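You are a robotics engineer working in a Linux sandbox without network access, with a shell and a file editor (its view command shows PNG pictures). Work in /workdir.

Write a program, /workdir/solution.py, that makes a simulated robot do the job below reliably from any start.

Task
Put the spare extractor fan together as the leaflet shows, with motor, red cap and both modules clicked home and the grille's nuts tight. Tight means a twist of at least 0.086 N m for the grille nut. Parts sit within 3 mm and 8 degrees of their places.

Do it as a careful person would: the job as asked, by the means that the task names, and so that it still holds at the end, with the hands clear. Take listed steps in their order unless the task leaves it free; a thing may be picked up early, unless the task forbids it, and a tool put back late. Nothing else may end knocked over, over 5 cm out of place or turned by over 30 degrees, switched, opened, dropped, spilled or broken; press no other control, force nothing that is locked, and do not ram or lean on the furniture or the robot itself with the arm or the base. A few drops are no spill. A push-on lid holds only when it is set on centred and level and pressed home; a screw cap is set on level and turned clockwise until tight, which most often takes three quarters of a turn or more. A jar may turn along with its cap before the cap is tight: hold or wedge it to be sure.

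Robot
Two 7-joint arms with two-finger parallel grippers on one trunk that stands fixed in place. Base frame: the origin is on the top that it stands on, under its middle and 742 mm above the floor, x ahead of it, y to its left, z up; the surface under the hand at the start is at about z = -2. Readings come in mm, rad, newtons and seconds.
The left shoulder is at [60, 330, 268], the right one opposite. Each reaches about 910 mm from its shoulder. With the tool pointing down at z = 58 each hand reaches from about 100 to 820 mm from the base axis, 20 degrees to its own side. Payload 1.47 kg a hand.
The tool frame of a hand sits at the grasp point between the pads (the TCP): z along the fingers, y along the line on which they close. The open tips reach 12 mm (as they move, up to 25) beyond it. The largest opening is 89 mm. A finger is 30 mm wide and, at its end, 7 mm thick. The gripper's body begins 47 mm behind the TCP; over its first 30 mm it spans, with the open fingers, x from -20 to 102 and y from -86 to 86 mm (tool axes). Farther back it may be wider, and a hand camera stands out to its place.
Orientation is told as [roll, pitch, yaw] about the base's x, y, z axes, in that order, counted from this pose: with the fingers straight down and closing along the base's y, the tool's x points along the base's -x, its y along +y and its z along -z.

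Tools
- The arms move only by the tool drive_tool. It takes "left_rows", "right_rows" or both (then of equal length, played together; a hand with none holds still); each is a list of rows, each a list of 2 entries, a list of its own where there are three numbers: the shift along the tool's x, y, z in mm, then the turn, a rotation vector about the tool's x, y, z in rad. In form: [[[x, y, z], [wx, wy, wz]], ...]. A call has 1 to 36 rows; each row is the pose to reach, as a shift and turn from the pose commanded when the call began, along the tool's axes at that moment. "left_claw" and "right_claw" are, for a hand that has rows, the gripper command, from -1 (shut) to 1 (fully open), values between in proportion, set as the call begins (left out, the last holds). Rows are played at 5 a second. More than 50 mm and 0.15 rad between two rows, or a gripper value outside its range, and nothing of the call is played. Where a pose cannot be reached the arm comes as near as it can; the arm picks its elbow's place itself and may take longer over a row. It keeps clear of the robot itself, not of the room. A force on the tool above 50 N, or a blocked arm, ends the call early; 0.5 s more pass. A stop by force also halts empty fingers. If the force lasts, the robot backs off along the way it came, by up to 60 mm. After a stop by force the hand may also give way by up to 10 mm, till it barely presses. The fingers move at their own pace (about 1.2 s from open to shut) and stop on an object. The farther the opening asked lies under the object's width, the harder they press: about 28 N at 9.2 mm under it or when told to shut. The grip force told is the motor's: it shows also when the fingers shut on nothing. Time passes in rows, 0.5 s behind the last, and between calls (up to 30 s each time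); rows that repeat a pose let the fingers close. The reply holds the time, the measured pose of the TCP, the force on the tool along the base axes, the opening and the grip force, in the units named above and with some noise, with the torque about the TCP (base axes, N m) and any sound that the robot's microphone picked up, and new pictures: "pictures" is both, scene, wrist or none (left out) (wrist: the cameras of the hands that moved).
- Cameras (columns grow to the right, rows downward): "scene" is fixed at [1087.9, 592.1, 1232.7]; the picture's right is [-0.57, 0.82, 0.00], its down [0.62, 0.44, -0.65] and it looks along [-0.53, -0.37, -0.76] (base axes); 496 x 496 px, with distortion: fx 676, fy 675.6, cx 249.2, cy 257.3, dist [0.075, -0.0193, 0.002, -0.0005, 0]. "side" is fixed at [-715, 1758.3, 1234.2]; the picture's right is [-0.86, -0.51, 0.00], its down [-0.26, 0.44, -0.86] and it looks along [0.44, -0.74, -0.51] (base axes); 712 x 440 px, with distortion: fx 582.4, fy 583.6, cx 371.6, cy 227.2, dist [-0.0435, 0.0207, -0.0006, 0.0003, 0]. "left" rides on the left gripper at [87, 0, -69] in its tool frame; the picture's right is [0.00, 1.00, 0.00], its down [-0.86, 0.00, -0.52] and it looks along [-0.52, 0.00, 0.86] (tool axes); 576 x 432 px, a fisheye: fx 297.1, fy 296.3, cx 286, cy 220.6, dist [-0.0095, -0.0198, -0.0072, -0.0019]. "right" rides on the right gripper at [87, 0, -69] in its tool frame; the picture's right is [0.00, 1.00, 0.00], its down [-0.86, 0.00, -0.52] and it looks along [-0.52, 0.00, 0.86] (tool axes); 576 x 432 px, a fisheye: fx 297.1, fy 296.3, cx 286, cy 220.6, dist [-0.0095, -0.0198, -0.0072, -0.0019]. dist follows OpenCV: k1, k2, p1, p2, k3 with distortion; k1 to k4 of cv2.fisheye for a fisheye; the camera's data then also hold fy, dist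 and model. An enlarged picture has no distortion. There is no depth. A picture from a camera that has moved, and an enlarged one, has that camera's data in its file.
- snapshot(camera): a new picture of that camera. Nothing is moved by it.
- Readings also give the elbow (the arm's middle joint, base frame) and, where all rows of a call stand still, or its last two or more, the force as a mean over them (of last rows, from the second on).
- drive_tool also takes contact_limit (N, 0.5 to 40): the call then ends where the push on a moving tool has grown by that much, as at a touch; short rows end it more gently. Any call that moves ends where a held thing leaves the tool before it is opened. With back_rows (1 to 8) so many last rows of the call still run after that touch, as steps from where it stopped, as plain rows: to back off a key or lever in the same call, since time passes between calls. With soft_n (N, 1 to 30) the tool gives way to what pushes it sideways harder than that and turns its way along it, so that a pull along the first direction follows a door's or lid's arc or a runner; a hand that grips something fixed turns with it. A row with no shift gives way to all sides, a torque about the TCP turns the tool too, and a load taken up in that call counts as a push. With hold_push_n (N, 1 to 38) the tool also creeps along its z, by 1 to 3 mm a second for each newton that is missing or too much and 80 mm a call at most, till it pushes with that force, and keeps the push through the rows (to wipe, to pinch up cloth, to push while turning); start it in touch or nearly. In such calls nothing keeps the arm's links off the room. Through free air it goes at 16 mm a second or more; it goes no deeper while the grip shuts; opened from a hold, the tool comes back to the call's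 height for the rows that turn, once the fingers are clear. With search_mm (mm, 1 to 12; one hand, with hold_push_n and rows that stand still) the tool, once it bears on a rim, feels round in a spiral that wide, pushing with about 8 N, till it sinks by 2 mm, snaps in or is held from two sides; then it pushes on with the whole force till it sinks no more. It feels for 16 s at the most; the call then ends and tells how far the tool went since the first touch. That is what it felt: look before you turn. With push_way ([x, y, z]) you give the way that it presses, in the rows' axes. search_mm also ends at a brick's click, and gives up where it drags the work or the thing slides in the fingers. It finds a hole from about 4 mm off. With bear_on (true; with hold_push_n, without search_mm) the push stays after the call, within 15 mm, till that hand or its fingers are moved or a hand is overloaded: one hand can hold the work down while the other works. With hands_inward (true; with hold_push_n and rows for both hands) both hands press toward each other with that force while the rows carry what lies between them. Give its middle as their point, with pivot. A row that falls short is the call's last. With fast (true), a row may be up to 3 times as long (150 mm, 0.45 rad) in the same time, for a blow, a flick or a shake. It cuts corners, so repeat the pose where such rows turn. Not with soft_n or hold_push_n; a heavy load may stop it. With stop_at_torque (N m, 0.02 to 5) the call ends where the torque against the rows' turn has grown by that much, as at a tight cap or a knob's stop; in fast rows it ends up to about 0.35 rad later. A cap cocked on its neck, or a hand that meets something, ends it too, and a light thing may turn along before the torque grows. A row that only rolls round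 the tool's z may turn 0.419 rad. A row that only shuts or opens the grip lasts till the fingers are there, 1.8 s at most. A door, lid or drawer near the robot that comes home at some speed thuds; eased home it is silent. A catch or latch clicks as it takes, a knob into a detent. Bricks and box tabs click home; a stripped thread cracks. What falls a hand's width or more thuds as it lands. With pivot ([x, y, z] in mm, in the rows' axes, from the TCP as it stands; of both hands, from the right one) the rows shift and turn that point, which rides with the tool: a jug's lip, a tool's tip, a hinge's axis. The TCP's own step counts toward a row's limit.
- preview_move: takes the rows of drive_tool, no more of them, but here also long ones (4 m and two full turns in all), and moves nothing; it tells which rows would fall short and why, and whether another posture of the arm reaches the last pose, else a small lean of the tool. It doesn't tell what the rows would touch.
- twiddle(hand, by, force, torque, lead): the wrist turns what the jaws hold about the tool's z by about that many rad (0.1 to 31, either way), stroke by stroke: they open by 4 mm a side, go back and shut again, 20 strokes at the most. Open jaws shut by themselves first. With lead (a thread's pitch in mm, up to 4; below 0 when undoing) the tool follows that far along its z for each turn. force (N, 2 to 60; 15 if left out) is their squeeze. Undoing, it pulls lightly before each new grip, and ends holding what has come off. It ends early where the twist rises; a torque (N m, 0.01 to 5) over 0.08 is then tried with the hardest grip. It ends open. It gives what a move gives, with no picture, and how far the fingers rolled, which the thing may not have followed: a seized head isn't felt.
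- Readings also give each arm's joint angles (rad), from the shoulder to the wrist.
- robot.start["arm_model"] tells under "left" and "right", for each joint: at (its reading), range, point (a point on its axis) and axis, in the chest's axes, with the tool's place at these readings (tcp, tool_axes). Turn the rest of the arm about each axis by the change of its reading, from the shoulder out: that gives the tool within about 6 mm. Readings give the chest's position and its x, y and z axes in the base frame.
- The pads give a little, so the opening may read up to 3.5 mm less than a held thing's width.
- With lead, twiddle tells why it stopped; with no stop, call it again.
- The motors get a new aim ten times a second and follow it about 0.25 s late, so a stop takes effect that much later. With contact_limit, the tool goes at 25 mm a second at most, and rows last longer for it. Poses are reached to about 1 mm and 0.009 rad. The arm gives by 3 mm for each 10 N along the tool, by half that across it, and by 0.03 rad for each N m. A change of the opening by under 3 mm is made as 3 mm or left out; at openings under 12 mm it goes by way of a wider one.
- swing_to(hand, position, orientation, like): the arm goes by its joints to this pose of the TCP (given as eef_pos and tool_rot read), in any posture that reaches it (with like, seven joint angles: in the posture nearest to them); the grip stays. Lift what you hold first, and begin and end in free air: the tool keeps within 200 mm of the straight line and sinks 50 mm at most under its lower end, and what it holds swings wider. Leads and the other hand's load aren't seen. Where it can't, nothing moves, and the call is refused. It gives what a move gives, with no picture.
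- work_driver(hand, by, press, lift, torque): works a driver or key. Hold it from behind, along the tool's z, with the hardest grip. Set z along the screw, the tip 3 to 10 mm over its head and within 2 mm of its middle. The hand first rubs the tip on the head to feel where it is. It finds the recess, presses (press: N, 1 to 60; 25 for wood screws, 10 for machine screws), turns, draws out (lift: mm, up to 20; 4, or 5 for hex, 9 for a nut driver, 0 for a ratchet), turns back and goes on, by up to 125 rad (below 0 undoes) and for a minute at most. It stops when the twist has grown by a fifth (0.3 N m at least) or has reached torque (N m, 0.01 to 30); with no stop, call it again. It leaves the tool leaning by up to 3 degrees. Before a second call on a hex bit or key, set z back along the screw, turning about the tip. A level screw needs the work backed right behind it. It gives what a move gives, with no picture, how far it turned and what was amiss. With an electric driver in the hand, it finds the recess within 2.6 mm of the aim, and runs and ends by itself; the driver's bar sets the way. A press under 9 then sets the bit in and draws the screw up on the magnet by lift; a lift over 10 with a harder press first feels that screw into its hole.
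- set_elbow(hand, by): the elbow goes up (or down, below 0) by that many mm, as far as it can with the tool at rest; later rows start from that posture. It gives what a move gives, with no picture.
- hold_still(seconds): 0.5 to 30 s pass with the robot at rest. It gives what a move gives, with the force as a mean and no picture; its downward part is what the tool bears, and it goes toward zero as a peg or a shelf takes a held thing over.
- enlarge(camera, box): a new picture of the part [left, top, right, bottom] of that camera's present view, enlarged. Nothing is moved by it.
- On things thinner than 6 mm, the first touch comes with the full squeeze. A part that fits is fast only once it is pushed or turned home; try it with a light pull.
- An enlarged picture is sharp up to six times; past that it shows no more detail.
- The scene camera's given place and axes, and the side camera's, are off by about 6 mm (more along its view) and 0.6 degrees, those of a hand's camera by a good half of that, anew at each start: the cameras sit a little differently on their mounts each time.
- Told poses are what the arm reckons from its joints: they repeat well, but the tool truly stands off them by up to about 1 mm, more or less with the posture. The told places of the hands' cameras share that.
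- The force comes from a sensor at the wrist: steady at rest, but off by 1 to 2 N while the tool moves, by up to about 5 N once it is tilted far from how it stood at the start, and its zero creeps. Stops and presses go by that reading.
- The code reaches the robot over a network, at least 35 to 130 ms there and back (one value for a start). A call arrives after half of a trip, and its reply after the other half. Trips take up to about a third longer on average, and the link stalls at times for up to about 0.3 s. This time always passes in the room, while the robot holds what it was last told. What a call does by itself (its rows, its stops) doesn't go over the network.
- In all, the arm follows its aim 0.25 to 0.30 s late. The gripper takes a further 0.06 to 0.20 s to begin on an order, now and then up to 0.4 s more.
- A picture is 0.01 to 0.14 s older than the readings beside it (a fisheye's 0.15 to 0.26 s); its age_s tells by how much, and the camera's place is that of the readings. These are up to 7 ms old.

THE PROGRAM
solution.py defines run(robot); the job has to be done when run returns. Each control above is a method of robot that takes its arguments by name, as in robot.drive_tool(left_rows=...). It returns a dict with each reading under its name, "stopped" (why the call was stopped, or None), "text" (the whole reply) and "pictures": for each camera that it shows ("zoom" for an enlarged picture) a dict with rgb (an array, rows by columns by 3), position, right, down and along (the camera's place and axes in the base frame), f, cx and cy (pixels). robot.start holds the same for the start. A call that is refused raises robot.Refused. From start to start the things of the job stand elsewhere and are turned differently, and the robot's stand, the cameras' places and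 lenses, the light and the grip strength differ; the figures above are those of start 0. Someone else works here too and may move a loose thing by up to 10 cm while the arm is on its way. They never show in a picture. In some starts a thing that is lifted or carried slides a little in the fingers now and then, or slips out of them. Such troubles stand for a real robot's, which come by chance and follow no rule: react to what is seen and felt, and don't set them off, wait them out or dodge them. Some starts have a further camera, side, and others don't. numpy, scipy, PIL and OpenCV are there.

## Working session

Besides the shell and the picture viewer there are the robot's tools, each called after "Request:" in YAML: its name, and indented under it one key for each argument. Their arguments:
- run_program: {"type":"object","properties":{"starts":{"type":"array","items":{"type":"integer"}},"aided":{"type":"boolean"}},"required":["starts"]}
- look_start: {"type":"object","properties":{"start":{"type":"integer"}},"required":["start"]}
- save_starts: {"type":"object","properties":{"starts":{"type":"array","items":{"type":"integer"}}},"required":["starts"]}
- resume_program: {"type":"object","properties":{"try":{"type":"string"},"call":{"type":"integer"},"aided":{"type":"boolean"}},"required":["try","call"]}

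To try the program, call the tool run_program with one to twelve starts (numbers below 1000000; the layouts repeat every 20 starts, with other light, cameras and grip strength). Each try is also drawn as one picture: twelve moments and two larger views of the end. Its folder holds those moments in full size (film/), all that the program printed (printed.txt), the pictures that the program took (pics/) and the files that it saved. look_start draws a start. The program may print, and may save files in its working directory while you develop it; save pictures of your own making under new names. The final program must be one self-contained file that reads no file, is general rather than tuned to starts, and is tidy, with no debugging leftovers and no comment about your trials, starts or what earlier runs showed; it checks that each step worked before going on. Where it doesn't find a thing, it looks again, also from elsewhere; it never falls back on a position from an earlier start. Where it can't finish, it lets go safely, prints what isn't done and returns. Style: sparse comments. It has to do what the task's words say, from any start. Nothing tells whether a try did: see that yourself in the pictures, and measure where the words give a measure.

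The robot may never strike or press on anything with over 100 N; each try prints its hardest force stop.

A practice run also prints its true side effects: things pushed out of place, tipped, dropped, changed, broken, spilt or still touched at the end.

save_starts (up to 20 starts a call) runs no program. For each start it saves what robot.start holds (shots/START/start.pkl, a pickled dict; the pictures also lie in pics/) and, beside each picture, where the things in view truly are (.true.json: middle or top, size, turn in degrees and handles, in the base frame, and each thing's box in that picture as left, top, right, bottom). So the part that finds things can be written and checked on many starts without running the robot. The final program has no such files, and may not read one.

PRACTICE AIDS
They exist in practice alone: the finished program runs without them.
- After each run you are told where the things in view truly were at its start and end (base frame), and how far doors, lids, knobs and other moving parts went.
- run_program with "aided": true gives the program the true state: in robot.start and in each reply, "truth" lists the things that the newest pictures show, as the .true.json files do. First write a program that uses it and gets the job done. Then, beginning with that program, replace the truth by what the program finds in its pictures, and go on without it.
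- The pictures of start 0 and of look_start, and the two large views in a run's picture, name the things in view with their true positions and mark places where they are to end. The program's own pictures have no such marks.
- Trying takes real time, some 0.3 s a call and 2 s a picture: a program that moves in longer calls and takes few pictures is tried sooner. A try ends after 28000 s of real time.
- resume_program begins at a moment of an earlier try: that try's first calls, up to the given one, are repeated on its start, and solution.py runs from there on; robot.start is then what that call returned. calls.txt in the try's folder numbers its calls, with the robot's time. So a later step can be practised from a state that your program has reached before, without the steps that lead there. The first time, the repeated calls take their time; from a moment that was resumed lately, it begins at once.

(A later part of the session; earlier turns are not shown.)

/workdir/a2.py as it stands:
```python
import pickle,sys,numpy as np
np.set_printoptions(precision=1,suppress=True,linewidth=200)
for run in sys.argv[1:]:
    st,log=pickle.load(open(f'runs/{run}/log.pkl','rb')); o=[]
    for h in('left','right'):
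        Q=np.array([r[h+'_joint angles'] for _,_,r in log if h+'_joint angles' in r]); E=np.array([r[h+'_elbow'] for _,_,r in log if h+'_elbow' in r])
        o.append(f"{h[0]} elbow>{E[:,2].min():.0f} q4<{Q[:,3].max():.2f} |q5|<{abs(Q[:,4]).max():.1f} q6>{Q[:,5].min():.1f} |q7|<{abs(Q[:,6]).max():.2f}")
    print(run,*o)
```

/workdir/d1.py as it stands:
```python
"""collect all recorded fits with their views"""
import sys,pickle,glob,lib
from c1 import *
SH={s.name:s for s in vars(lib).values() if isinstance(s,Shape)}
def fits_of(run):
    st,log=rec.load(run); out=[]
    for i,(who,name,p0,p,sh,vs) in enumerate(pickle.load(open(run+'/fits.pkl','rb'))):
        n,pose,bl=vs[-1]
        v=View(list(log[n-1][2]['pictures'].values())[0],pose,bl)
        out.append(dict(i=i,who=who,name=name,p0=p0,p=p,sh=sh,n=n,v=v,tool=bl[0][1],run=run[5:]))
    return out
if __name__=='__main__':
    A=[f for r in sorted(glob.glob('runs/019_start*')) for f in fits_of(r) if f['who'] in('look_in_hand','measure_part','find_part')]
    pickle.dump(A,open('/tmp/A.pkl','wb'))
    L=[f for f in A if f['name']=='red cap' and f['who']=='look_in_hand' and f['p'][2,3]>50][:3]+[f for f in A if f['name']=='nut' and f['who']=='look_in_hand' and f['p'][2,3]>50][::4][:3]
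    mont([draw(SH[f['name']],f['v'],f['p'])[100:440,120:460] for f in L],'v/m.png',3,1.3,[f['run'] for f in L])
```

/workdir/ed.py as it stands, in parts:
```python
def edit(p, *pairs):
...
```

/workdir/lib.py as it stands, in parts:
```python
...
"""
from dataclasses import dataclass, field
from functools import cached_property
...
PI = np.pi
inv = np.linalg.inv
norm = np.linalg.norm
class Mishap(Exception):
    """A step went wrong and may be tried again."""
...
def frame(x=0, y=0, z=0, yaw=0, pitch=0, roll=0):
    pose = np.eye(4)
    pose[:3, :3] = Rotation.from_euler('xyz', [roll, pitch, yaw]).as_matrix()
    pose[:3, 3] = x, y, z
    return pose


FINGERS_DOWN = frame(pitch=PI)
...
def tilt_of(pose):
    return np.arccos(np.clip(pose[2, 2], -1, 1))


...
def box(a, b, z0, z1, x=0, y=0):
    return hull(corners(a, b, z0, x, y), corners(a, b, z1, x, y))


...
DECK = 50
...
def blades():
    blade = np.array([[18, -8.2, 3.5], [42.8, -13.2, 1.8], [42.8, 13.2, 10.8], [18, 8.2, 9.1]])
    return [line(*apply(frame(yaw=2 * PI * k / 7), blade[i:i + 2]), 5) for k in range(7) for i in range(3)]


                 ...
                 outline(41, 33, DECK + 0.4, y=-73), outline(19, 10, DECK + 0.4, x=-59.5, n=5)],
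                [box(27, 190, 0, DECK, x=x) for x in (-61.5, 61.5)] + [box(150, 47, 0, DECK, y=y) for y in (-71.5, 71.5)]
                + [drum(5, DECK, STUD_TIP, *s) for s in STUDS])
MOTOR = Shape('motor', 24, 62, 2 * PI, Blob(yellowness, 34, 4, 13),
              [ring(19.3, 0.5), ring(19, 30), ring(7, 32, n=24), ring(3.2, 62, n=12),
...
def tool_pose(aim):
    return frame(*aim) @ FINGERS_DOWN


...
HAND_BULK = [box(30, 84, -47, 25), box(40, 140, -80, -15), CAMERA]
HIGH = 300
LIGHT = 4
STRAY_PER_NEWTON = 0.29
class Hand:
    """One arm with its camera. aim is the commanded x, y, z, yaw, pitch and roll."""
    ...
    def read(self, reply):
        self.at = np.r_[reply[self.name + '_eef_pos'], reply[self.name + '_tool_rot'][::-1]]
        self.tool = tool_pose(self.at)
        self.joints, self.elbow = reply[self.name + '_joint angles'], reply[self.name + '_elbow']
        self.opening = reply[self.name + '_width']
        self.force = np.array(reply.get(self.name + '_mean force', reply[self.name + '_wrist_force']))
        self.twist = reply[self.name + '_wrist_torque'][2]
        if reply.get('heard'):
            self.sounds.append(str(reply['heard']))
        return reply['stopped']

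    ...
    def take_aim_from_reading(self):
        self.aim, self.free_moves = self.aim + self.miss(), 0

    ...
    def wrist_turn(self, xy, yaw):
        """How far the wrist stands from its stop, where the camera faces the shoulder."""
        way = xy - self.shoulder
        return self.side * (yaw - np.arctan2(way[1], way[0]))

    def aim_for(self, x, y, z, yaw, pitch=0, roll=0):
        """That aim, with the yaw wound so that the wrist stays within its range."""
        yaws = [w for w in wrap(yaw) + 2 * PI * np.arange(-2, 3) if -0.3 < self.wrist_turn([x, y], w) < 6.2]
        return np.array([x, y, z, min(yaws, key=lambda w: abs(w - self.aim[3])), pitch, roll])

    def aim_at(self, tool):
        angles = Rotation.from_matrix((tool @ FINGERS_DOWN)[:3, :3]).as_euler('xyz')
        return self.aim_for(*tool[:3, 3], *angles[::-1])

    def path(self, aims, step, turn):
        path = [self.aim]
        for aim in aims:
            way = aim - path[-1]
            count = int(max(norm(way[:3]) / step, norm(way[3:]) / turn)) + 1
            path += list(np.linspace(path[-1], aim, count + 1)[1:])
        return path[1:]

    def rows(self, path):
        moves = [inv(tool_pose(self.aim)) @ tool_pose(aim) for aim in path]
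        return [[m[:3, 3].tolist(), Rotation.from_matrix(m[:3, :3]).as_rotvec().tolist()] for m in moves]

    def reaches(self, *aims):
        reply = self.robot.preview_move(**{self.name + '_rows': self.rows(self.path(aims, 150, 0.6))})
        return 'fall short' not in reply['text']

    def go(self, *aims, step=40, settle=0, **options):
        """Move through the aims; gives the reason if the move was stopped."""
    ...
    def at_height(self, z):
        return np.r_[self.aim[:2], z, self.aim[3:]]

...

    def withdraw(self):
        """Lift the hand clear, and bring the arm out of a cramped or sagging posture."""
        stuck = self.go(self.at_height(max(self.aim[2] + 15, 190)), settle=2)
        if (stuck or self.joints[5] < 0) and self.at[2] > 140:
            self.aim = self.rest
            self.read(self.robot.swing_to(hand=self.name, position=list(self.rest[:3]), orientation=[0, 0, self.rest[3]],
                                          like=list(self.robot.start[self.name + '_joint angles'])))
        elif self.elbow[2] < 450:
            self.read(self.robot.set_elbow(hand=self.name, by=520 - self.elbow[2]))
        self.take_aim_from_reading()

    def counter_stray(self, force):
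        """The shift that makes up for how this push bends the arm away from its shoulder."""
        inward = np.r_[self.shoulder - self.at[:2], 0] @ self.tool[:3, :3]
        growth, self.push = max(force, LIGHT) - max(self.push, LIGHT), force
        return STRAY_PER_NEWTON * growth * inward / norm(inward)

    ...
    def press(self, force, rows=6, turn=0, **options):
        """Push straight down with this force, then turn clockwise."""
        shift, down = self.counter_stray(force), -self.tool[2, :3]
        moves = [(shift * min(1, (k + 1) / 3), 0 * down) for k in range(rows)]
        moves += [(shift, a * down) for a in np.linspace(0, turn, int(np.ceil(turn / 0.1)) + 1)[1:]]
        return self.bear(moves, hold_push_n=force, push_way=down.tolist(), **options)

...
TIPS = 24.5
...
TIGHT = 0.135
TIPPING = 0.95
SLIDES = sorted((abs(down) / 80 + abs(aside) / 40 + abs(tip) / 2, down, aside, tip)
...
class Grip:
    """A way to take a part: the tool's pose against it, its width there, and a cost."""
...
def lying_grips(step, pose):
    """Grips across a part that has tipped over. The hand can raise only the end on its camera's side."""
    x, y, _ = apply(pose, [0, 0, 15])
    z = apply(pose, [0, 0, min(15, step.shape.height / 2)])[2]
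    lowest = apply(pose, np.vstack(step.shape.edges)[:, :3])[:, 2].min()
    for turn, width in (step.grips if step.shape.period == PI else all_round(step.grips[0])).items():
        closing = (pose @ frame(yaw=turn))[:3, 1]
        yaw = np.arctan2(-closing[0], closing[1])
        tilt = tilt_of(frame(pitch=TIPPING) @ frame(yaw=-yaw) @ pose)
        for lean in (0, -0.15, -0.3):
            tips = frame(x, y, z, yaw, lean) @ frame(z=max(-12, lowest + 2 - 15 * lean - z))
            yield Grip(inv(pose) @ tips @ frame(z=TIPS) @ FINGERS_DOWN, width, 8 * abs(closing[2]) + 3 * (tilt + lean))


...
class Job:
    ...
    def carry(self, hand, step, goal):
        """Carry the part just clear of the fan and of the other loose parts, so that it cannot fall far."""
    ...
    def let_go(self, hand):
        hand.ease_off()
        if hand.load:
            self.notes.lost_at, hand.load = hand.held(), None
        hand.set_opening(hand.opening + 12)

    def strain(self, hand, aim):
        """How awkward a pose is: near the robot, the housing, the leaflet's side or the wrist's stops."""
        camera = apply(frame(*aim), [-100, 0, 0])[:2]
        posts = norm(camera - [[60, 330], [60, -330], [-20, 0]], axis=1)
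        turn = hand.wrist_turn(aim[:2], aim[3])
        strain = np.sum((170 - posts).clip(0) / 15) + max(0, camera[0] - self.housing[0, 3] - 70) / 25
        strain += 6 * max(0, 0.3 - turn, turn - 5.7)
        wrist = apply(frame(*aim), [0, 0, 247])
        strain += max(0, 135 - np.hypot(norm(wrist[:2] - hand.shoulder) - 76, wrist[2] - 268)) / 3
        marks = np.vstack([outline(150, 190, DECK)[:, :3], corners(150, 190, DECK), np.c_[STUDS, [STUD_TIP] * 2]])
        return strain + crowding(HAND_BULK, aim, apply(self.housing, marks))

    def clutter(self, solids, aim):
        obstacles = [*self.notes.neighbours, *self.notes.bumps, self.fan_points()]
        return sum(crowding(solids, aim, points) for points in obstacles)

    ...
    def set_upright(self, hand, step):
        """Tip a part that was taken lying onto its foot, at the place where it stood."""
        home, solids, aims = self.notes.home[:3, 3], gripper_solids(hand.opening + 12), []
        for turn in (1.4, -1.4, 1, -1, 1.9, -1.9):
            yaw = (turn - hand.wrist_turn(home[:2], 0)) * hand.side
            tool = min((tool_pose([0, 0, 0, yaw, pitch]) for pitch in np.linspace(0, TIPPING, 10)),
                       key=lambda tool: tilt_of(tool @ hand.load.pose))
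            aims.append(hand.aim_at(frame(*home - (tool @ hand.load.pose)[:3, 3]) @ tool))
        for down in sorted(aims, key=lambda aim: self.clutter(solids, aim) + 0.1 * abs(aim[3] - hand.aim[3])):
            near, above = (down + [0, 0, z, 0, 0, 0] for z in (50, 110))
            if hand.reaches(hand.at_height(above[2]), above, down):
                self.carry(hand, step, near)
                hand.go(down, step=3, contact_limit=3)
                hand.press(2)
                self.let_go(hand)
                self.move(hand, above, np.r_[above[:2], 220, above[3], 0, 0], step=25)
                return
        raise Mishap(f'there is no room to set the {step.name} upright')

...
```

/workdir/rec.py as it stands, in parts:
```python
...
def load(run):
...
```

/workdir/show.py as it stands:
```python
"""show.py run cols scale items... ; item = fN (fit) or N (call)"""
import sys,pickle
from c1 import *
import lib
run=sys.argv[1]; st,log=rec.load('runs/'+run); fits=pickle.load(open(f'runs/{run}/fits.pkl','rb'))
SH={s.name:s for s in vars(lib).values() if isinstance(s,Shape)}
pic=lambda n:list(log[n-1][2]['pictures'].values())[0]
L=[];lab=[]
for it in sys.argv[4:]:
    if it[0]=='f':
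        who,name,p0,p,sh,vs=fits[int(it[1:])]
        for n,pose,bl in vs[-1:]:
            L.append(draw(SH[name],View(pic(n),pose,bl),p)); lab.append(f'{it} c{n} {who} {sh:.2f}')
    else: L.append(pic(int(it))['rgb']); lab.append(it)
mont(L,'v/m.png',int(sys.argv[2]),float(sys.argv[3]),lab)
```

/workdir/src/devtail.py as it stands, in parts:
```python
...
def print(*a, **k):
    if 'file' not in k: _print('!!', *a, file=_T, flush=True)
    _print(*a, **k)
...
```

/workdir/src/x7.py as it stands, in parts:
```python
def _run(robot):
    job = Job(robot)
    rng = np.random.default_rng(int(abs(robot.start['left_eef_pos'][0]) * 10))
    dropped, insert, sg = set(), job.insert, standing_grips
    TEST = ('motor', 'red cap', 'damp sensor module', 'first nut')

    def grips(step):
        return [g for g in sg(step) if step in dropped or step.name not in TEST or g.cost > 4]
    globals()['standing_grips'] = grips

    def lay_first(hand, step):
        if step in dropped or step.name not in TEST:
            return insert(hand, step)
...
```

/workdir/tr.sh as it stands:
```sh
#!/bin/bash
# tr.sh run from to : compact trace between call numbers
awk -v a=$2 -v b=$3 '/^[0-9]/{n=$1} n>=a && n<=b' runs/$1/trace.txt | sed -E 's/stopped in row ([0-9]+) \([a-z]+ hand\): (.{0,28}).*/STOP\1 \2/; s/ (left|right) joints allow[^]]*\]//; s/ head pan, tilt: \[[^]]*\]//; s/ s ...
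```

Request:
run_program:
  starts: [1,3,6,8]
  aided: true

```text
start 1: the program ran to its end; ended at 595 s after 323 calls; force stops 0; side effects: none; picture: runs/024_start1/film.png
truly, at the start (base frame, mm): spare fan housing middle [336.0, -15.0, 43.0], turned -96.0 degrees; fan impeller middle [440.0, 342.0, 13.0], turned -93.0 degrees; fan grille middle [344.0, -273.0, 24.0], turned -92.0 degrees; fan motor middle [311.0, 233.0, 33.0], turned -93.0 degrees; impeller cap middle [317.0, 303.0, 10.0], turned -93.0 degrees; timer module middle [321.0, 373.0, 20.0], turned -93.0 degrees; damp sensor module middle [433.0, 226.0, 20.0], turned -93.0 degrees; grille nut middle [223.0, -219.0, 10.0], turned -92.0 degrees; grille nut middle [219.0, -319.0, 10.0], turned -92.0 degrees; fan parts tray middle [377.0, 294.0, 4.0], turned -93.0 degrees; fan leaflet middle [614.0, -10.0, 131.0], turned -92.0 degrees; fan cover tray middle [299.0, -272.0, 4.0], turned -92.0 degrees
truly, at the end (base frame, mm): spare fan housing middle [336.0, -14.0, 43.0], turned -96.0 degrees; fan impeller middle [337.0, -13.0, 46.0], turned -109.0 degrees; fan grille middle [344.0, -273.0, 24.0], turned -92.0 degrees; fan motor middle [334.0, -14.0, 34.0], turned -96.0 degrees; impeller cap middle [325.0, 320.0, 10.0], turned 38.0 degrees; timer module middle [320.0, 374.0, 20.0], turned -95.0 degrees; damp sensor module middle [434.0, 226.0, 20.0], turned -93.0 degrees; grille nut middle [223.0, -219.0, 10.0], turned -92.0 degrees; grille nut middle [219.0, -319.0, 10.0], turned -92.0 degrees; fan parts tray middle [377.0, 295.0, 4.0], turned -93.0 degrees; fan cover tray middle [299.0, -272.0, 4.0], turned -92.0 degrees; fan leaflet middle [614.0, -10.0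, 131.0], turned -92.0 degrees
truly, parts that move: teal welcome box left outer wall turns from 90 (shut) to 0 (open) degrees: -0 at the start, -0 to -0 on the way, -0 at the end; teal welcome box left wall top turns from 90 (shut) to 0 (open) degrees: -0 at the start, -0 to -0 on the way, -0 at the end; teal welcome box left inner wall turns from 90 (shut) to 0 (open) degrees: -0 at the start, -0 to -0 on the way, -0 at the end
Trying the motor again: TEST laid.
Trying the red cap again: TEST laid.
GIVEUP the red cap does not stay upright
wall 769 cpu 63

start 3: the program ran to its end; ended at 803 s after 371 calls; force stops 0; side effects: none; picture: runs/024_start3/film.png
truly, at the start (base frame, mm): spare fan housing middle [338.0, 48.0, 36.0], turned -88.0 degrees; fan impeller middle [387.0, 365.0, 6.0], turned -87.0 degrees; fan grille middle [335.0, -226.0, 17.0], turned -70.0 degrees; fan motor middle [270.0, 244.0, 26.0], turned -87.0 degrees; impeller cap middle [269.0, 314.0, 2.0], turned -87.0 degrees; timer module middle [266.0, 384.0, 12.0], turned -87.0 degrees; damp sensor module middle [392.0, 249.0, 12.0], turned -87.0 degrees; grille nut middle [202.0, -221.0, 3.0], turned -70.0 degrees; grille nut middle [236.0, -315.0, 3.0], turned -70.0 degrees; fan leaflet middle [596.0, 80.0, 123.0], turned -87.0 degrees; fan parts tray middle [329.0, 312.0, -3.0], turned -87.0 degrees; fan cover tray middle [292.0, -242.0, -3.0], turned -70.0 degrees
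truly, at the end (base frame, mm): spare fan housing middle [339.0, 50.0, 36.0], turned -88.0 degrees; fan impeller middle [339.0, 50.0, 38.0], turned -101.0 degrees; fan grille middle [335.0, -226.0, 17.0], turned -70.0 degrees; fan motor middle [337.0, 50.0, 26.0], turned -88.0 degrees; impeller cap middle [339.0, 50.0, 57.0], turned -67.0 degrees; timer module middle [266.0, 384.0, 12.0], turned -87.0 degrees; damp sensor module middle [416.0, 270.0, 11.0], turned 6.0 degrees; grille nut middle [202.0, -221.0, 3.0], turned -70.0 degrees; grille nut middle [236.0, -315.0, 3.0], turned -70.0 degrees; fan leaflet middle [596.0, 80.0, 123.0], turned -87.0 degrees; fan parts tray middle [329.0, 311.0, -3.0], turned -87.0 degrees; fan cover tray middle [292.0, -242.0, -3.0], turned -70.0 degrees; guest washing tub middle [548.0, 3.0, -164.0], turned -102.0 degrees
truly, parts that move: teal welcome box left inner wall turns from 90 (shut) to 0 (open) degrees: -0 at the start, -0 to -0 on the way, -0 at the end
Trying the motor again: TEST laid.
Trying the red cap again: TEST laid.
Trying the damp sensor module again: TEST laid.
GIVEUP the damp sensor module was not found
wall 1140 cpu 207

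start 6: the program ran to its end; ended at 1083 s after 564 calls; force stops 0; side effects: none; picture: runs/024_start6/film.png
truly, at the start (base frame, mm): spare fan housing middle [315.0, 93.0, 39.0], turned -95.0 degrees; fan impeller middle [424.0, 385.0, 9.0], turned -100.0 degrees; fan grille middle [337.0, -210.0, 20.0], turned -102.0 degrees; fan motor middle [283.0, 293.0, 29.0], turned -100.0 degrees; impeller cap middle [298.0, 361.0, 5.0], turned -100.0 degrees; timer module middle [310.0, 430.0, 15.0], turned -100.0 degrees; damp sensor module middle [403.0, 271.0, 15.0], turned -100.0 degrees; grille nut middle [227.0, -135.0, 6.0], turned -102.0 degrees; grille nut middle [206.0, -233.0, 6.0], turned -102.0 degrees; fan cover tray middle [293.0, -200.0, 0.0], turned -102.0 degrees; fan leaflet middle [596.0, 61.0, 126.0], turned -96.0 degrees; fan parts tray middle [356.0, 346.0, 0.0], turned -100.0 degrees
truly, at the end (base frame, mm): spare fan housing middle [315.0, 95.0, 39.0], turned -95.0 degrees; fan impeller middle [315.0, 96.0, 41.0], turned -108.0 degrees; fan grille middle [337.0, -210.0, 20.0], turned -102.0 degrees; fan motor middle [313.0, 95.0, 29.0], turned -94.0 degrees; impeller cap middle [302.0, 378.0, 5.0], turned 122.0 degrees; timer module middle [312.0, 431.0, 15.0], turned -95.0 degrees; damp sensor module middle [404.0, 271.0, 15.0], turned -100.0 degrees; grille nut middle [227.0, -135.0, 6.0], turned -102.0 degrees; grille nut middle [206.0, -233.0, 6.0], turned -102.0 degrees; fan parts tray middle [356.0, 346.0, 0.0], turned -100.0 degrees; fan cover tray middle [293.0, -200.0, 0.0], turned -102.0 degrees; teal welcome box left outer wall middle [289.0, 550.0, -200.0], turned to -0.0 degrees (shut 90.0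, open 0.0); fan leaflet middle [596.0, 61.0, 126.0], turned -96.0 degrees; teal welcome box left wall top middle [292.0, 582.0, -200.0], turned to -0.0 degrees (shut 90.0, open 0.0)
truly, parts that move: teal welcome box left outer wall turns from 90 (shut) to 0 (open) degrees: -0 at the start, -0 to -0 on the way, -0 at the end; teal welcome box left wall top turns from 90 (shut) to 0 (open) degrees: -0 at the start, -0 to -0 on the way, -0 at the end; teal welcome box left inner wall turns from 90 (shut) to 0 (open) degrees: -0 at the start, -0 to -0 on the way, -0 at the end
Trying the motor again: TEST laid.
Trying the motor again: the left hand was stopped: out of reach.
Trying the red cap again: TEST laid.
Trying the red cap again: the fingers missed the red cap.
Trying the red cap again: the left hand was stopped: out of reach.
Trying the red cap again: the left hand was stopped: out of reach.
Trying the red cap again: the left hand was stopped: out of reach.
Trying the red cap again: the left hand was stopped: out of reach.
Trying the red cap again: the left hand was stopped: out of reach.
GIVEUP the red cap went wrong too often
wall 1453 cpu 125

start 8: the program ran to its end; ended at 689 s after 358 calls; force stops 0; side effects: none; picture: runs/024_start8/film.png
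truly, at the start (base frame, mm): spare fan housing middle [330.0, 64.0, 44.0], turned -95.0 degrees; fan impeller middle [394.0, 367.0, 14.0], turned -94.0 degrees; fan grille middle [339.0, -212.0, 25.0], turned -103.0 degrees; fan motor middle [263.0, 260.0, 34.0], turned -94.0 degrees; impeller cap middle [271.0, 330.0, 11.0], turned -94.0 degrees; timer module middle [276.0, 400.0, 21.0], turned -94.0 degrees; damp sensor module middle [385.0, 252.0, 21.0], turned -94.0 degrees; grille nut middle [230.0, -136.0, 11.0], turned -103.0 degrees; grille nut middle [207.0, -233.0, 11.0], turned -103.0 degrees; fan parts tray middle [330.0, 321.0, 5.0], turned -94.0 degrees; fan cover tray middle [295.0, -202.0, 5.0], turned -103.0 degrees; fan leaflet middle [597.0, 85.0, 132.0], turned -89.0 degrees
truly, at the end (base frame, mm): spare fan housing middle [330.0, 65.0, 44.0], turned -95.0 degrees; fan impeller middle [331.0, 66.0, 46.0], turned -108.0 degrees; fan grille middle [339.0, -212.0, 25.0], turned -103.0 degrees; fan motor middle [328.0, 66.0, 34.0], turned -95.0 degrees; impeller cap middle [330.0, 65.0, 66.0], turned -95.0 degrees; timer module middle [276.0, 400.0, 21.0], turned -94.0 degrees; damp sensor module middle [421.0, 264.0, 15.0], turned 76.0 degrees; grille nut middle [230.0, -136.0, 11.0], turned -103.0 degrees; grille nut middle [207.0, -233.0, 11.0], turned -103.0 degrees; fan leaflet middle [633.0, 95.0, 132.0], turned -90.0 degrees; fan parts tray middle [330.0, 321.0, 5.0], turned -94.0 degrees; fan cover tray middle [295.0, -202.0, 5.0], turned -103.0 degrees
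Trying the motor again: TEST laid.
Trying the red cap again: TEST laid.
Trying the damp sensor module again: TEST laid.
GIVEUP the damp sensor module was not found
wall 980 cpu 129
```

```bash
cd /workdir && python3 sm.py 024_start1 024_start3 024_start6 024_start8 | grep -v "find_housing: f\|impeller:\|wall" | sed 's/STOP@\([0-9]*\)(force on the tool changed by a)/touch@\1/g; s/\(l\.[0-9]* \)\{3,\}/l... /g; s/ | p4:.*SNAP/ SNAP/' | cut -c1-250
```

```text
##### 024_start1

[30] motor: p.97 | G[0,-16,20] m.92 m.92 m.97 m.97 l.96 touch@48 
!! Trying the motor again: TEST laid. recover: 
[52] motor: h.88 i.56(f16 t90) i.39(f17 t124) i.82(f18 t90) | G[0,-17,-90] m.88 m.88 m.89 m.89 
[88] set_upright: touch@91 p2:/1N h.86 i.97(f24 t0) | G[0,0,68] m.96 m.96 m.95 m.95 l.95 | l.97 h.99 p4:/3N h=1.5 p15:1.4/14N SNAP(24N z57.3) STOP@139(held thing left the tool; the ) 
[166] red: p.90 | G[0,-16,60] m.99 m.99 m.97 m.97 l.96 touch@182 
!! Trying the red cap again: TEST laid. recover: 
[186] red: h.86 i1.00(f47 t179) | G[0,-17,120] m1.00 m1.00 m1.00 m1.00 
[207] set_upright: touch@210 p2:/2N h.82 i1.00(f53 t180) | G[0,-17,-90] m1.00 m1.00 m1.00 m1.00 
[236] set_upright: touch@239 p2:/3N h.89 i1.00(f59 t179) | G[0,-17,-90] m.99 m.99 m1.00 m1.00 
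[262] set_upright: touch@265 p2:/2N h.89 i1.00(f65 t180) | G[0,-17,-90] m.99 m.99 m1.00 m1.00 
[288] set_upright: touch@291 p2:/2N h.86 i1.00(f71 t180) | G[0,-17,-90] m1.00 m1.00 m1.00 m1.00 
[316] set_upright: touch@319 p2:/3N 
!! GIVEUP the red cap does not stay upright 
##### 024_start3

[30] motor: p.98 | G[0,-16,160] m.98 m.98 m.99 m.99 l.96 touch@49 
!! Trying the motor again: TEST laid. recover: 
[54] motor: h.88 i.85(f16 t90) | G[0,-17,-90] m.80 m.80 m.88 m.90 
[74] set_upright: touch@78 p2:/0N h.89 i.96(f22 t0) | G[0,0,116] m.96 m.96 m.75 m.91 l.91 | l.96 h.99 p4:/3N h=1.4 p15:1.3/14N SNAP(23N z50.0) 
[154] red: p1.00 | G[0,-16,90] m1.00 m1.00 m.98 m.98 l1.00 touch@170 
!! Trying the red cap again: TEST laid. recover: 
[175] red: h.90 i.90(f45 t84) | G[0,-17,-73] m.97 m.97 m1.00 m1.00 
[196] set_upright: touch@199 p2:/2N h.91 i1.00(f51 t1) | G[-1,0,-150] m.98 m.98 m1.00 m1.00 l.96 | l.90 h1.00 p4:/4N h=1.1 p15:1.0/15N SNAP(19N z88.9) 
[246] damp: p1.00 | G[0,-16,3] m1.00 m1.00 m1.00 m1.00 l.95 touch@263 
!! Trying the damp sensor module again: TEST laid. recover: 
[267] damp: h.92 i.45(f66 t100) i.48(f67 t92) h.88 i.40(f69 t135) h.90 i.47(f71 t93) h.96 i.39(f73 t135) h.96 i.37(f75 t142) 
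!! GIVEUP the damp sensor module was not found 
##### 024_start6

[30] motor: p.24 p.98 | G[0,-16,148] m.91 m.92 m.99 m.97 l.93 touch@49 
!! Trying the motor again: TEST laid. recover: 
[53] motor: h.79 i.66(f17 t89) | G[0,-17,-127] m.83 m.86 m.82 m.83 
[73] set_upright: 
!! Trying the motor again: the left hand was stopped: out of reach. recover: touch@78 p2:/1N 
[82] motor: h.80 i.65(f23 t89) | G[0,-17,-124] m.81 m.79 m.78 m.78 
[103] set_upright: touch@107 p2:/1N h.81 i.77(f29 t0) | G[0,0,142] m.95 m.95 m.94 m.94 l.90 | l.91 h.93 p4:/3N h=1.8 p15:1.5/14N SNAP(23N z53.1) 
[179] red: p.87 | G[0,-16,90] m1.00 m1.00 m.98 m.97 l.97 touch@195 
!! Trying the red cap again: TEST laid. recover: 
[200] red: h.92 i.94(f52 t179) | G[0,-17,120] m1.00 m1.00 m.97 m1.00 
[220] set_upright: touch@225 p2:/2N h.88 i1.00(f58 t180) | G[0,-17,-120] m.99 m1.00 m1.00 m1.00 
[248] set_upright: touch@251 p2:/2N h.96 i1.00(f64 t180) | G[0,-17,120] m1.00 m1.00 m1.00 m1.00 
[277] set_upright: touch@282 p2:/2N h.91 i1.00(f70 t180) | G[0,-17,-120] m.99 m.99 m1.00 m1.00 
!! Trying the red cap again: the fingers missed the red cap. recover: 
[311] red: h.84 i.34(f76 t130) i1.00(f77 t179) | G[0,-9,-30] m.97 m.96 m.91 m.92 
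[341] set_upright: touch@344 p2:/2N h.72 i1.00(f83 t179) | G[0,-17,-119] m1.00 m1.00 m1.00 m1.00 
[370] set_upright: touch@373 p2:/2N 
!! Trying the red cap again: the left hand was stopped: out of reach. recover: 
[380] red: h.94 i1.00(f89 t180) | G[0,-17,120] m.99 m.99 m1.00 m1.00 
[402] set_upright: 
!! Trying the red cap again: the left hand was stopped: out of reach. recover: touch@407 p2:/2N 
[411] red: h.85 i1.00(f95 t180) | G[0,-17,90] m1.00 m1.00 m1.00 m1.00 
[431] set_upright: touch@437 p2:/1N h.94 i1.00(f101 t180) | G[0,-17,-150] m.99 m.99 m1.00 m1.00 
[462] set_upright: 
!! Trying the red cap again: the left hand was stopped: out of reach. recover: touch@466 p2:/2N 
[470] red: h.92 i1.00(f107 t179) | G[0,-17,150] m.99 m1.00 m1.00 m1.00 
[492] set_upright: touch@498 p2:/2N h.93 i1.00(f113 t180) | G[0,-17,-120] m.99 m.99 m1.00 m1.00 
[523] set_upright: touch@526 p2:/2N 
!! Trying the red cap again: the left hand was stopped: out of reach. recover: 
[533] red: h.85 i1.00(f119 t179) | G[0,-17,120] m1.00 m1.00 m1.00 m1.00 
[555] set_upright: 
!! Trying the red cap again: the left hand was stopped: out of reach. recover: touch@560 p2:/2N 
!! GIVEUP the red cap went wrong too often 
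##### 024_start8

[30] motor: p.27 p.98 | G[0,-16,153] m.98 m.98 m1.00 m1.00 l.97 touch@49 
!! Trying the motor again: TEST laid. recover: 
[53] motor: h.78 i.89(f17 t89) | G[0,-17,-115] m.85 m.84 m.91 m.91 
[74] set_upright: touch@78 p2:/0N h.81 i.93(f23 t0) | G[0,0,106] m.96 m.97 m.94 m.94 l.97 | l.96 h.99 p4:/3N h=1.6 p15:1.5/13N SNAP(24N z58.1) STOP@125(held thing left the tool; the ) 
[153] red: p.97 | G[0,-16,90] m1.00 m1.00 m.96 m.96 l.99 touch@169 
!! Trying the red cap again: TEST laid. recover: 
[174] red: h.90 i.85(f46 t89) | G[0,-17,-73] m.99 m.99 m.99 m.99 
[195] set_upright: touch@198 p2:/3N h.73 i.99(f52 t1) | G[1,0,-120] m.98 m.99 m1.00 m1.00 l1.00 | l.98 h1.00 p4:/3N h=1.5 p15:1.4/16N SNAP(24N z97.6) 
[244] damp: p.96 | G[0,-16,86] m.96 m1.00 m.90 m.90 l.97 touch@261 
!! Trying the damp sensor module again: TEST laid. recover: 
[265] damp: h.78 i.49(f67 t61) h.90 i.55(f69 t178) h.89 i.51(f71 t62) h.90 i.61(f73 t91) h.73 i.51(f75 t137) 
!! GIVEUP the damp sensor module was not found 
```

```bash
cd /workdir && cp /tmp/C.pkl /tmp/C_old.pkl; python3 d9.py 024_start1 024_start3 024_start6 024_start8 | grep -v "^  false: $" | cut -c1-600; grep -h "out of reach" runs/024_start6/trace.txt | grep -v '^!!' | sed 's/ F .* t / /' | cut -c1-260 | head -5; python3 - <<'EOF'
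import pickle
st,log=pickle.load(open('runs/024_start8/log.pkl','rb'))
p=None
for k,(n,kw,r) in enumerate(log):
    for t in r.get('truth') or []:
        if 'leaflet' in t['name'] and (p is None or abs(t['centre'][0]-p)>2): p=t['centre'][0]; print(k+1,t['centre'])
    if 'left_eef_pos' in r and r['left_eef_pos'][0]>440: print('  ',k+1,r['left_eef_pos'],r['left_tool_rot'],r['left_wrist_force'])
EOF
```

```text
motor
  true: 0:2v g23 e5 t90/90 0.56 | 2:2v g3 e3 t0/0 0.97 | 8:2v g26 e3 t90/90 0.85 | 9:2v g2 e3 t0/0 0.96 | 14:2v g33 e3 t90/89 0.66 | 15:2v g29 e3 t90/89 0.65 | 16:2v g3 e3 t0/0 0.77 | 29:2v g16 e3 t90/89 0.89 | 30:2v g3 e3 t0/0 0.93 |
  false: 0.39
impeller
  true:
  false:
red cap
  true: 3:2v g1 e1 t180/179 1.00 | 4:2v g1 e1 t180/180 1.00 | 5:2v g22 e1 t180/179 1.00 | 6:2v g22 e1 t180/180 1.00 | 7:2v g2 e0 t180/180 1.00 | 10:2v g4 e1 t83/84 0.90 | 11:2v g2 e2 t0/1 1.00 | 17:2v g1 e2 t180/179 0.94 | 18:2v g1 e2 t180/180 1.00 | 19:2v g21 e1 t180/180 1.00 | 20:2v g2 e1 t180/180 1.00 | 22:2v g2 e1 t180/179 1.00 | 23:2v g1 e2 t180/179 1.00 | 24:2v g2 e1 t180/180 1.00 | 25:2v g2 e2 t180/180 1.00 | 26:2v g1 e1 t180/179 1.00 | 27:2v g2 e1 t180/180 1.00 | 28:2v g1 e2 t180/179 1.00 | 31:2v g4 e2 t89/89 0.85 | 32:2v g1 e1 t0/1 0.99 |
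  false: 0.34
timer module
  true:
  false:
damp sensor module
  true:
  false: 0.49 0.48 0.45
grille
  true:
  false:
nut
  true:
  false:
76 L  rows=36 > 309.0 302.9 84.8 | 0.002 0.348 2.611 146.5 left hand out of reach, approached as far as the arm can: row 20 (row 20: the arm would meet the robot's body; short by 1.0 mm and 0.087 rad)
377 L  rows=12 > 295.6 348.1 136.6 | -0.007 0.798 -1.775 726.0 left hand out of reach, approached as far as the arm can: row 6 (row 6: the arm would meet the robot's body; short by 9.0 mm and 0.087 rad)
380 L set_elbow by=232.0 > 295.2 347.9 189.7 | -0.007 0.796 -1.773 730.5 left hand out of reach, approached as far as the arm can: row 1
405 L  rows=36 > 305.8 363.4 84.1 | 0.005 0.232 -2.78 777.5 left hand out of reach, approached as far as the arm can: row 18 (row 18: the arm would meet the robot's body; short by 1.0 mm and 0.105 rad)
464 L  rows=20 > 298.5 348.3 83.1 | 0.002 0.346 -2.178 889.1 left hand out of reach, approached as far as the arm can: row 11 (row 11: the arm would meet the robot's body; short by 0.0 mm and 0.087 rad)
1 [597.0, 85.0, 132.0]
357 [633.0, 95.0, 132.0]
   357 [600.3, 109.7, 154.5] [0.0, 0.002, 0.0] [0.1, -0.3, 0.0]
```

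```bash
cd /workdir && ./tr.sh 024_start3 260 282 150; python3 show.py 024_start3 2 1 269 271
```

```text
260 L r1 claw=-0.73 > 385.4 248.7 41.2 | 0.002 -0.279 0.049 F -0.79 0.02 0.54 w 24.1 g 28.3
    fit 64 look_in_hand damp sensor module 393.1 249.1 -4.5 -0.1 -0.4 2.9 0.95
  # look_in_hand damp sensor module -5.2 -0.0 -46.0 -0.2 15.6 0.0
262 L r25 > 413.1 290.4 82.3 | 0.002 0.949 1.681 F -0.55 0.11 -0.03 Tz 0.06 w 24.1 g 27.7
263 L r22 cl=3 > 414.3 290.3 31.4 | 0.0 0.948 1.679 F -0.3 0.0 0.9 Tz 0.06 w 24.1 g 28.1 STOP20 the force on the tool change
264 L r1 claw=-0.19 > 414.3 290.3 31.3 | 0.0 0.948 1.679 F -0.57 -0.13 0.53 Tz 0.07 w 36.0
265 L r12 > 413.3 290.7 220.7 | -0.005 0.0 1.684 F -0.6 -0.1 0.4 w 36.0
!! Trying the damp sensor module again: TEST laid.
== recover left
266 L r1 claw=0.08 > 413.1 290.7 219.7 | -0.005 0.0 1.684 F -0.71 0.22 0.41 w 47.9
267 L r3 > 413.3 289.9 234.9 | -0.005 0.0 1.684 F -0.82 0.01 0.46 w 47.9
== fit left damp sensor module
268 L r22 claw=1.0 > 335.0 160.6 300.5 | -0.002 0.187 -0.258 F -0.67 -0.06 0.36 w 88.9
270 L r8 claw=1.0 > 334.7 300.6 299.5 | -0.004 0.182 0.188 F -0.74 0.2 0.29 w 88.9
    fit 65 locate_housing housing 339.2 49.4 -8.5 -0.0 -0.0 2.0 0.92
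272 preview every row
273 L r11 claw=1.0 > 344.7 228.1 146.8 | 0.0 -0.003 0.527 F -0.22 -0.15 -0.1 w 88.9
275 preview fall short
276 preview fall short
277 preview every row
278 L r6 claw=1.0 > 289.0 195.8 146.5 | 0.0 -0.003 0.527 F -0.62 -0.07 0.38 w 88.9
280 preview fall short
281 preview fall short
282 preview every row
```

View /workdir/v/m.png

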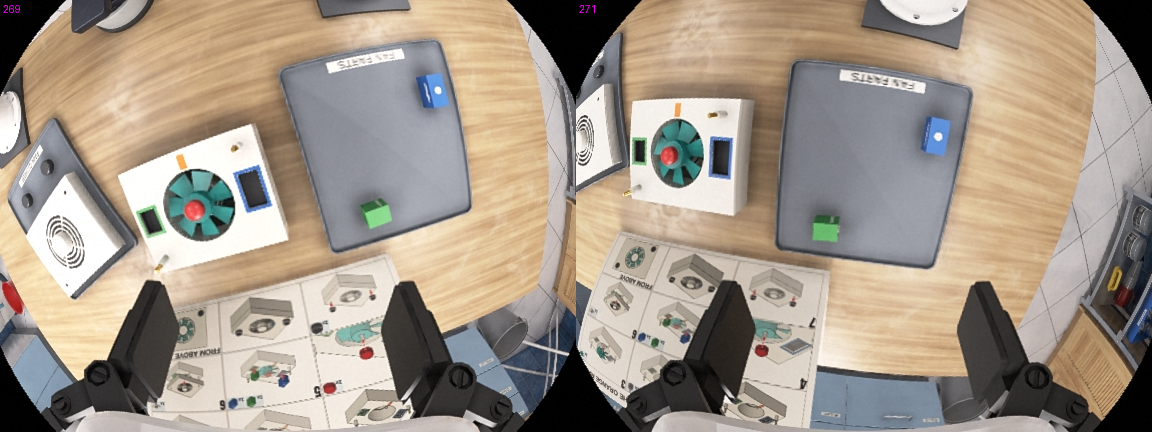

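```bash
cd /workdir && python3 - <<'EOF'
import pickle,numpy as np
st,log=pickle.load(open('runs/024_start3/log.pkl','rb'))
print(log[272][2]['left_joint angles'],log[272][2]['left_elbow'])
for k in (274,275,279):
    print(np.round(log[k][1]['left_rows'],1)[:,1,2],np.round(log[k][1]['left_rows'][-1][0])); print(log[k][2]['text'][:700])
st,log=pickle.load(open('runs/024_start6/log.pkl','rb'))
for k in (72,75,376,404,463):
    r=log[k][2]
    if 'left_elbow' in r: print(k+1,r['left_eef_pos'],r['left_tool_rot'],r['left_joint angles'],r['left_elbow'])
EOF
```

```text
[0.463, -0.476, -0.12, 2.737, -0.075, 0.878, -2.21] [-16.1, 374.9, 552.0]
[-0.6 -1.2 -1.8 -2.4 -3.   2.7  2.1] [-120.   69.    0.]
left hand would fall short: row 6, 7 (row 6: joint 2, 7 at its end (1 is at the shoulder); short by 5.0 mm and 1.169 rad; another posture of the arm reaches the last pose)
[-0.5 -1.  -1.6 -2.1 -2.6 -3.1  2.6] [-149.   40.    0.]
left hand would fall short: row 7 (row 7: joint 2, 7 at its end (1 is at the shoulder); short by 6.0 mm and 1.169 rad; another posture of the arm reaches the last pose)
[-0.6 -1.2 -1.8 -2.4 -3.   2.7  2.1] [-120.   69.    0.]
left hand would fall short: row 6, 7 (row 6: joint 2, 7 at its end (1 is at the shoulder); short by 5.0 mm and 0.995 rad; another posture of the arm reaches the last pose)
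73 [333.2, 308.3, 29.4] [-0.004, -0.307, -2.171] [-0.147, -0.058, 0.098, 2.772, 0.408, 0.661, 0.567] [95.1, 330.1, 564.1]
76 [309.0, 302.9, 84.8] [0.002, 0.348, 2.611] [0.614, -1.18, -1.201, 3.152, -1.246, 0.831, 0.117] [-127.0, 522.0, 397.1]
377 [295.6, 348.1, 136.6] [-0.007, 0.798, -1.775] [2.562, 1.707, -1.632, 2.896, 0.85, 1.316, 1.079] [-155.1, 127.2, 231.0]
405 [305.8, 363.4, 84.1] [0.005, 0.232, -2.78] [2.751, 0.799, -2.594, 3.166, 0.592, 0.546, -0.073] [-95.1, 235.9, 505.0]
464 [298.5, 348.3, 83.1] [0.002, 0.346, -2.178] [2.791, 0.887, -2.278, 3.161, 0.541, 0.609, 0.843] [-119.0, 222.0, 480.0]
```

```bash
cd /workdir && sed -i 's/ q4<{Q\[:,3\].max():.2f}/ q1 {Q[:,0].min():.1f}..{Q[:,0].max():.1f} q3 {Q[:,2].min():.1f}..{Q[:,2].max():.1f}/; s/ q6>{Q\[:,5\].min():.1f}//' a2.py && python3 a2.py $(cd runs; ls -d 019* 023* 024*); grep -h set_elbow runs/024_start[138]/trace.txt | sed 's/ F .* t / /' | cut -c1-220 | head -5; grep -l swing_to runs/*/calls.txt | head -3
```

```text
019_start21 l elbow>436 q1 0.3..1.3 q3 -1.1..0.2 |q5|<0.5 |q7|<3.06 r elbow>467 q1 -0.1..1.1 q3 -0.6..0.6 |q5|<0.5 |q7|<3.01
019_start22 l elbow>425 q1 0.1..2.3 q3 -1.4..0.6 |q5|<1.2 |q7|<2.59 r elbow>514 q1 0.2..0.2 q3 -0.4..-0.4 |q5|<0.3 |q7|<2.44
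019_start23 l elbow>458 q1 -0.4..1.2 q3 -1.1..1.2 |q5|<0.4 |q7|<2.85 r elbow>353 q1 -0.3..2.3 q3 -1.1..1.3 |q5|<1.1 |q7|<3.06
019_start25 l elbow>360 q1 -0.1..2.6 q3 -1.7..0.6 |q5|<1.3 |q7|<2.60 r elbow>324 q1 0.1..3.1 q3 -1.7..0.4 |q5|<1.3 |q7|<3.07
019_start26 l elbow>326 q1 0.4..1.7 q3 -1.9..0.1 |q5|<0.8 |q7|<2.72 r elbow>466 q1 -0.1..1.1 q3 -0.5..1.0 |q5|<0.7 |q7|<3.00
019_start27 l elbow>450 q1 0.5..1.5 q3 -1.1..0.3 |q5|<0.5 |q7|<2.81 r elbow>418 q1 -0.5..1.7 q3 -0.9..0.7 |q5|<0.7 |q7|<3.05
019_start31 l elbow>457 q1 -0.8..1.1 q3 -0.9..1.4 |q5|<0.8 |q7|<2.86 r elbow>477 q1 0.1..1.5 q3 -0.9..0.4 |q5|<0.6 |q7|<3.01
019_start33 l elbow>471 q1 0.2..1.5 q3 -1.2..0.4 |q5|<0.5 |q7|<2.79 r elbow>439 q1 0.1..1.5 q3 -0.8..0.6 |q5|<0.6 |q7|<3.03
023_start10 l elbow>254 q1 0.4..2.9 q3 -2.0..0.1 |q5|<1.2 |q7|<2.65 r elbow>475 q1 -0.0..1.2 q3 -0.6..0.5 |q5|<0.5 |q7|<2.98
023_start13 l elbow>471 q1 0.3..1.4 q3 -1.0..0.3 |q5|<0.5 |q7|<2.67 r elbow>455 q1 -0.1..1.4 q3 -0.7..0.5 |q5|<0.6 |q7|<3.02
023_start15 l elbow>197 q1 0.6..2.8 q3 -1.9..0.0 |q5|<1.5 |q7|<2.41 r elbow>455 q1 0.1..1.4 q3 -0.7..0.3 |q5|<0.6 |q7|<3.01
023_start17 l elbow>477 q1 0.1..1.1 q3 -0.9..0.4 |q5|<0.4 |q7|<2.78 r elbow>347 q1 -0.2..2.6 q3 -1.9..0.6 |q5|<1.2 |q7|<2.96
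024_start1 l elbow>253 q1 0.3..2.8 q3 -1.9..0.6 |q5|<1.4 |q7|<2.99 r elbow>476 q1 0.6..1.1 q3 -0.6..-0.0 |q5|<0.5 |q7|<2.45
024_start3 l elbow>279 q1 -1.0..3.0 q3 -2.8..2.0 |q5|<1.3 |q7|<3.06 r elbow>471 q1 0.6..1.2 q3 -0.7..-0.0 |q5|<0.5 |q7|<2.44
024_start6 l elbow>211 q1 -0.8..3.1 q3 -3.0..0.4 |q5|<1.6 |q7|<3.07 r elbow>481 q1 0.5..0.9 q3 -0.6..0.1 |q5|<0.5 |q7|<2.53
024_start8 l elbow>216 q1 -1.1..2.4 q3 -2.0..1.9 |q5|<1.4 |q7|<2.88 r elbow>459 q1 0.7..1.3 q3 -0.7..-0.1 |q5|<0.6 |q7|<2.57
54 L set_elbow by=78.0 > 298.0 283.6 235.0 | -0.001 0.002 1.55 112.8 left hand out of reach, approached as far as the arm can: row 1
175 L set_elbow by=79.0 > 288.1 339.0 234.8 | 0.003 -0.002 1.839 314.0 left hand out of reach, approached as far as the arm can: row 1
153 L set_elbow by=87.0 > 331.0 64.5 189.5 | -0.003 0.0 0.44 277.2
174 L set_elbow by=72.9 > 286.7 354.8 234.3 | 0.0 0.004 1.909 311.7 left hand out of reach, approached as far as the arm can: row 1
runs/010_start0/calls.txt
```

```bash
cd /workdir && grep swing_to runs/010_start0/calls.txt | head -3 | cut -c1-200; cat > /tmp/e.py <<'EOF'
from ed import edit
edit('src/b_models.py', 'frame(yaw=2 * PI * k / 7)', 'frame(yaw=2 * PI * k / 7 - PI / 2)',
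"""                [box(27, 190, 0, DECK, x=x) for x in (-61.5, 61.5)] + [box(150, 47, 0, DECK, y=y) for y in (-71.5, 71.5)]
""", """                [box(27, 190, 0, DECK, x=x) for x in (-61.5, 61.5)]
                + [box(150, 47, 0, DECK, y=y) for y in (-71.5, 71.5)]
""")
edit('src/e_hand.py', ('    def withdraw(self):', '    def counter_stray'), '''    def withdraw(self):
        """Lift the hand clear, and swing the arm out of a cramped or twisted posture."""
        stuck = self.go(self.at_height(max(self.aim[2] + 15, 190)), settle=2)
        twisted = max(abs(self.joints - EASY_POSTURE)[[0, 2, 4]]) > 1.2
        if (stuck or twisted) and self.at[2] > 140:
            self.go(self.aim_for(*self.rest))
            with suppress(self.robot.Refused):
                self.read(self.robot.swing_to(hand=self.name, position=self.rest[:3].tolist(),
                                              orientation=self.rest[:2:-1].tolist(), like=EASY_POSTURE))
                self.aim = self.rest
            self.take_aim_from_reading()

''', "        self.joints, self.elbow = reply[self.name + '_joint angles'], reply[self.name + '_elbow']\n", "        self.joints = np.array(reply[self.name + '_joint angles'])\n",
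"HIGH = 300\n", "EASY_POSTURE = [0.6, -0.8, -0.4, 2.4, -0.3, 1.5, -2.2]\nHIGH = 300\n",
("        moves = [inv(tool_pose(self.aim))", "    def reaches("), '''        """The path as shifts and turns from the present aim; the turns run on past half a turn."""
        rows, last = [], np.zeros(3)
        for aim in path:
            move = inv(tool_pose(self.aim)) @ tool_pose(aim)
            turn = Rotation.from_matrix(move[:3, :3]).as_rotvec()
            last = turn if norm(turn - last) < PI else turn * (1 - 2 * PI / (norm(turn) + 1e-9))
            rows.append([move[:3, 3].tolist(), last.tolist()])
        return rows

''')
edit('src/a_geom.py', 'from dataclasses', 'from contextlib import suppress\nfrom dataclasses')
edit('src/f_job.py', 'TIPPING = 0.95', 'TIPPING = 1.1', 'for lean in (0, -0.15, -0.3):', 'for lean in (0, -0.15, -0.33, -0.5):',
"            yield Grip(inv(pose) @ tips @ frame(z=TIPS) @ FINGERS_DOWN, width, 8 * abs(closing[2]) + 3 * (tilt + lean))",
"            cost = 8 * abs(closing[2]) + 6 * max(0.15, tilt + lean) - lean\n            yield Grip(inv(pose) @ tips @ frame(z=TIPS) @ FINGERS_DOWN, width, cost)",
"        strain = np.sum((170 - posts).clip(0) / 15) + max(0, camera[0] - self.housing[0, 3] - 70) / 25\n",
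"        strain = np.sum((170 - posts).clip(0) / 15) + max(0, camera[0] - self.housing[0, 3] - 70) / 25\n        strain += max(0, aim[0] - self.housing[0, 3] - 170) / 6\n",
("        for turn in (1.4, -1.4, 1, -1, 1.9, -1.9):", "        raise Mishap(f'there is no room to set"),
'''        for turn in (1.3, -1.3, 0.95, -0.95, 1.7, -1.7):
            yaw = (turn - hand.wrist_turn(home[:2], 0)) * hand.side
            tool = min((tool_pose([0, 0, 0, yaw, pitch]) for pitch in np.linspace(0, TIPPING, 12)),
                       key=lambda tool: max(0.35, tilt_of(tool @ hand.load.pose)))
            aims.append(hand.aim_at(frame(*home - (tool @ hand.load.pose)[:3, 3]) @ tool))
        for down in sorted(aims, key=lambda aim: self.clutter(solids, aim) + 0.1 * abs(aim[3] - hand.aim[3])):
            above, level = down + [0, 0, 65, 0, 0, 0], np.r_[down[:2], home[2] + 110, down[3], 0, 0]
            if hand.reaches(hand.at_height(level[2]), level, above, down):
                self.carry(hand, step, level)
                self.move(hand, above, step=16, settle=2)
                hand.go(down, step=3, contact_limit=3)
                hand.press(2)
                self.let_go(hand)
                self.move(hand, above, level + [0, 0, 30, 0, 0, 0], step=25)
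                return
''')
edit('src/x7.py', "TEST = ('motor', 'red cap',", "TEST = ('red cap',")
EOF
python3 /tmp/e.py && ./build.sh src/devtail.py src/x7.py; awk 'length>120{print FILENAME": "FNR}' lib.py; python3 - <<'EOF'
from c1 import *
st,log=rec.load('runs/009_start0')
class R: start=st
h=Hand(R,'left')
for goal in ([400,200,200,4.3,0,0],[400,200,200,4.3,0.18,0],[400,200,200,5.9,-0.3,0],[400,200,200,6.3,-0.3,0]):
  for st_,tu in((40,.12),(150,.6)):
    r=np.array(h.rows(h.path([np.array(goal)],st_,tu)[:36]))[:,1]; print(norm(np.diff(r,axis=0),axis=1).max().round(3),r[-1])
EOF
```

```text
61 102.4 s swing_to
0.119 [-0.  -0.  -4.3]
0.538 [-0.  -0.  -4.3]
0.125 [ 0.39 -0.25 -4.27]
0.553 [ 0.39 -0.25 -4.27]
0.125 [-0.46  0.28 -4.21]
2.298 [-0.69  3.54 -4.54]
0.125 [-0.43  0.28 -4.24]
6.498 [0.05 5.97 0.33]
```

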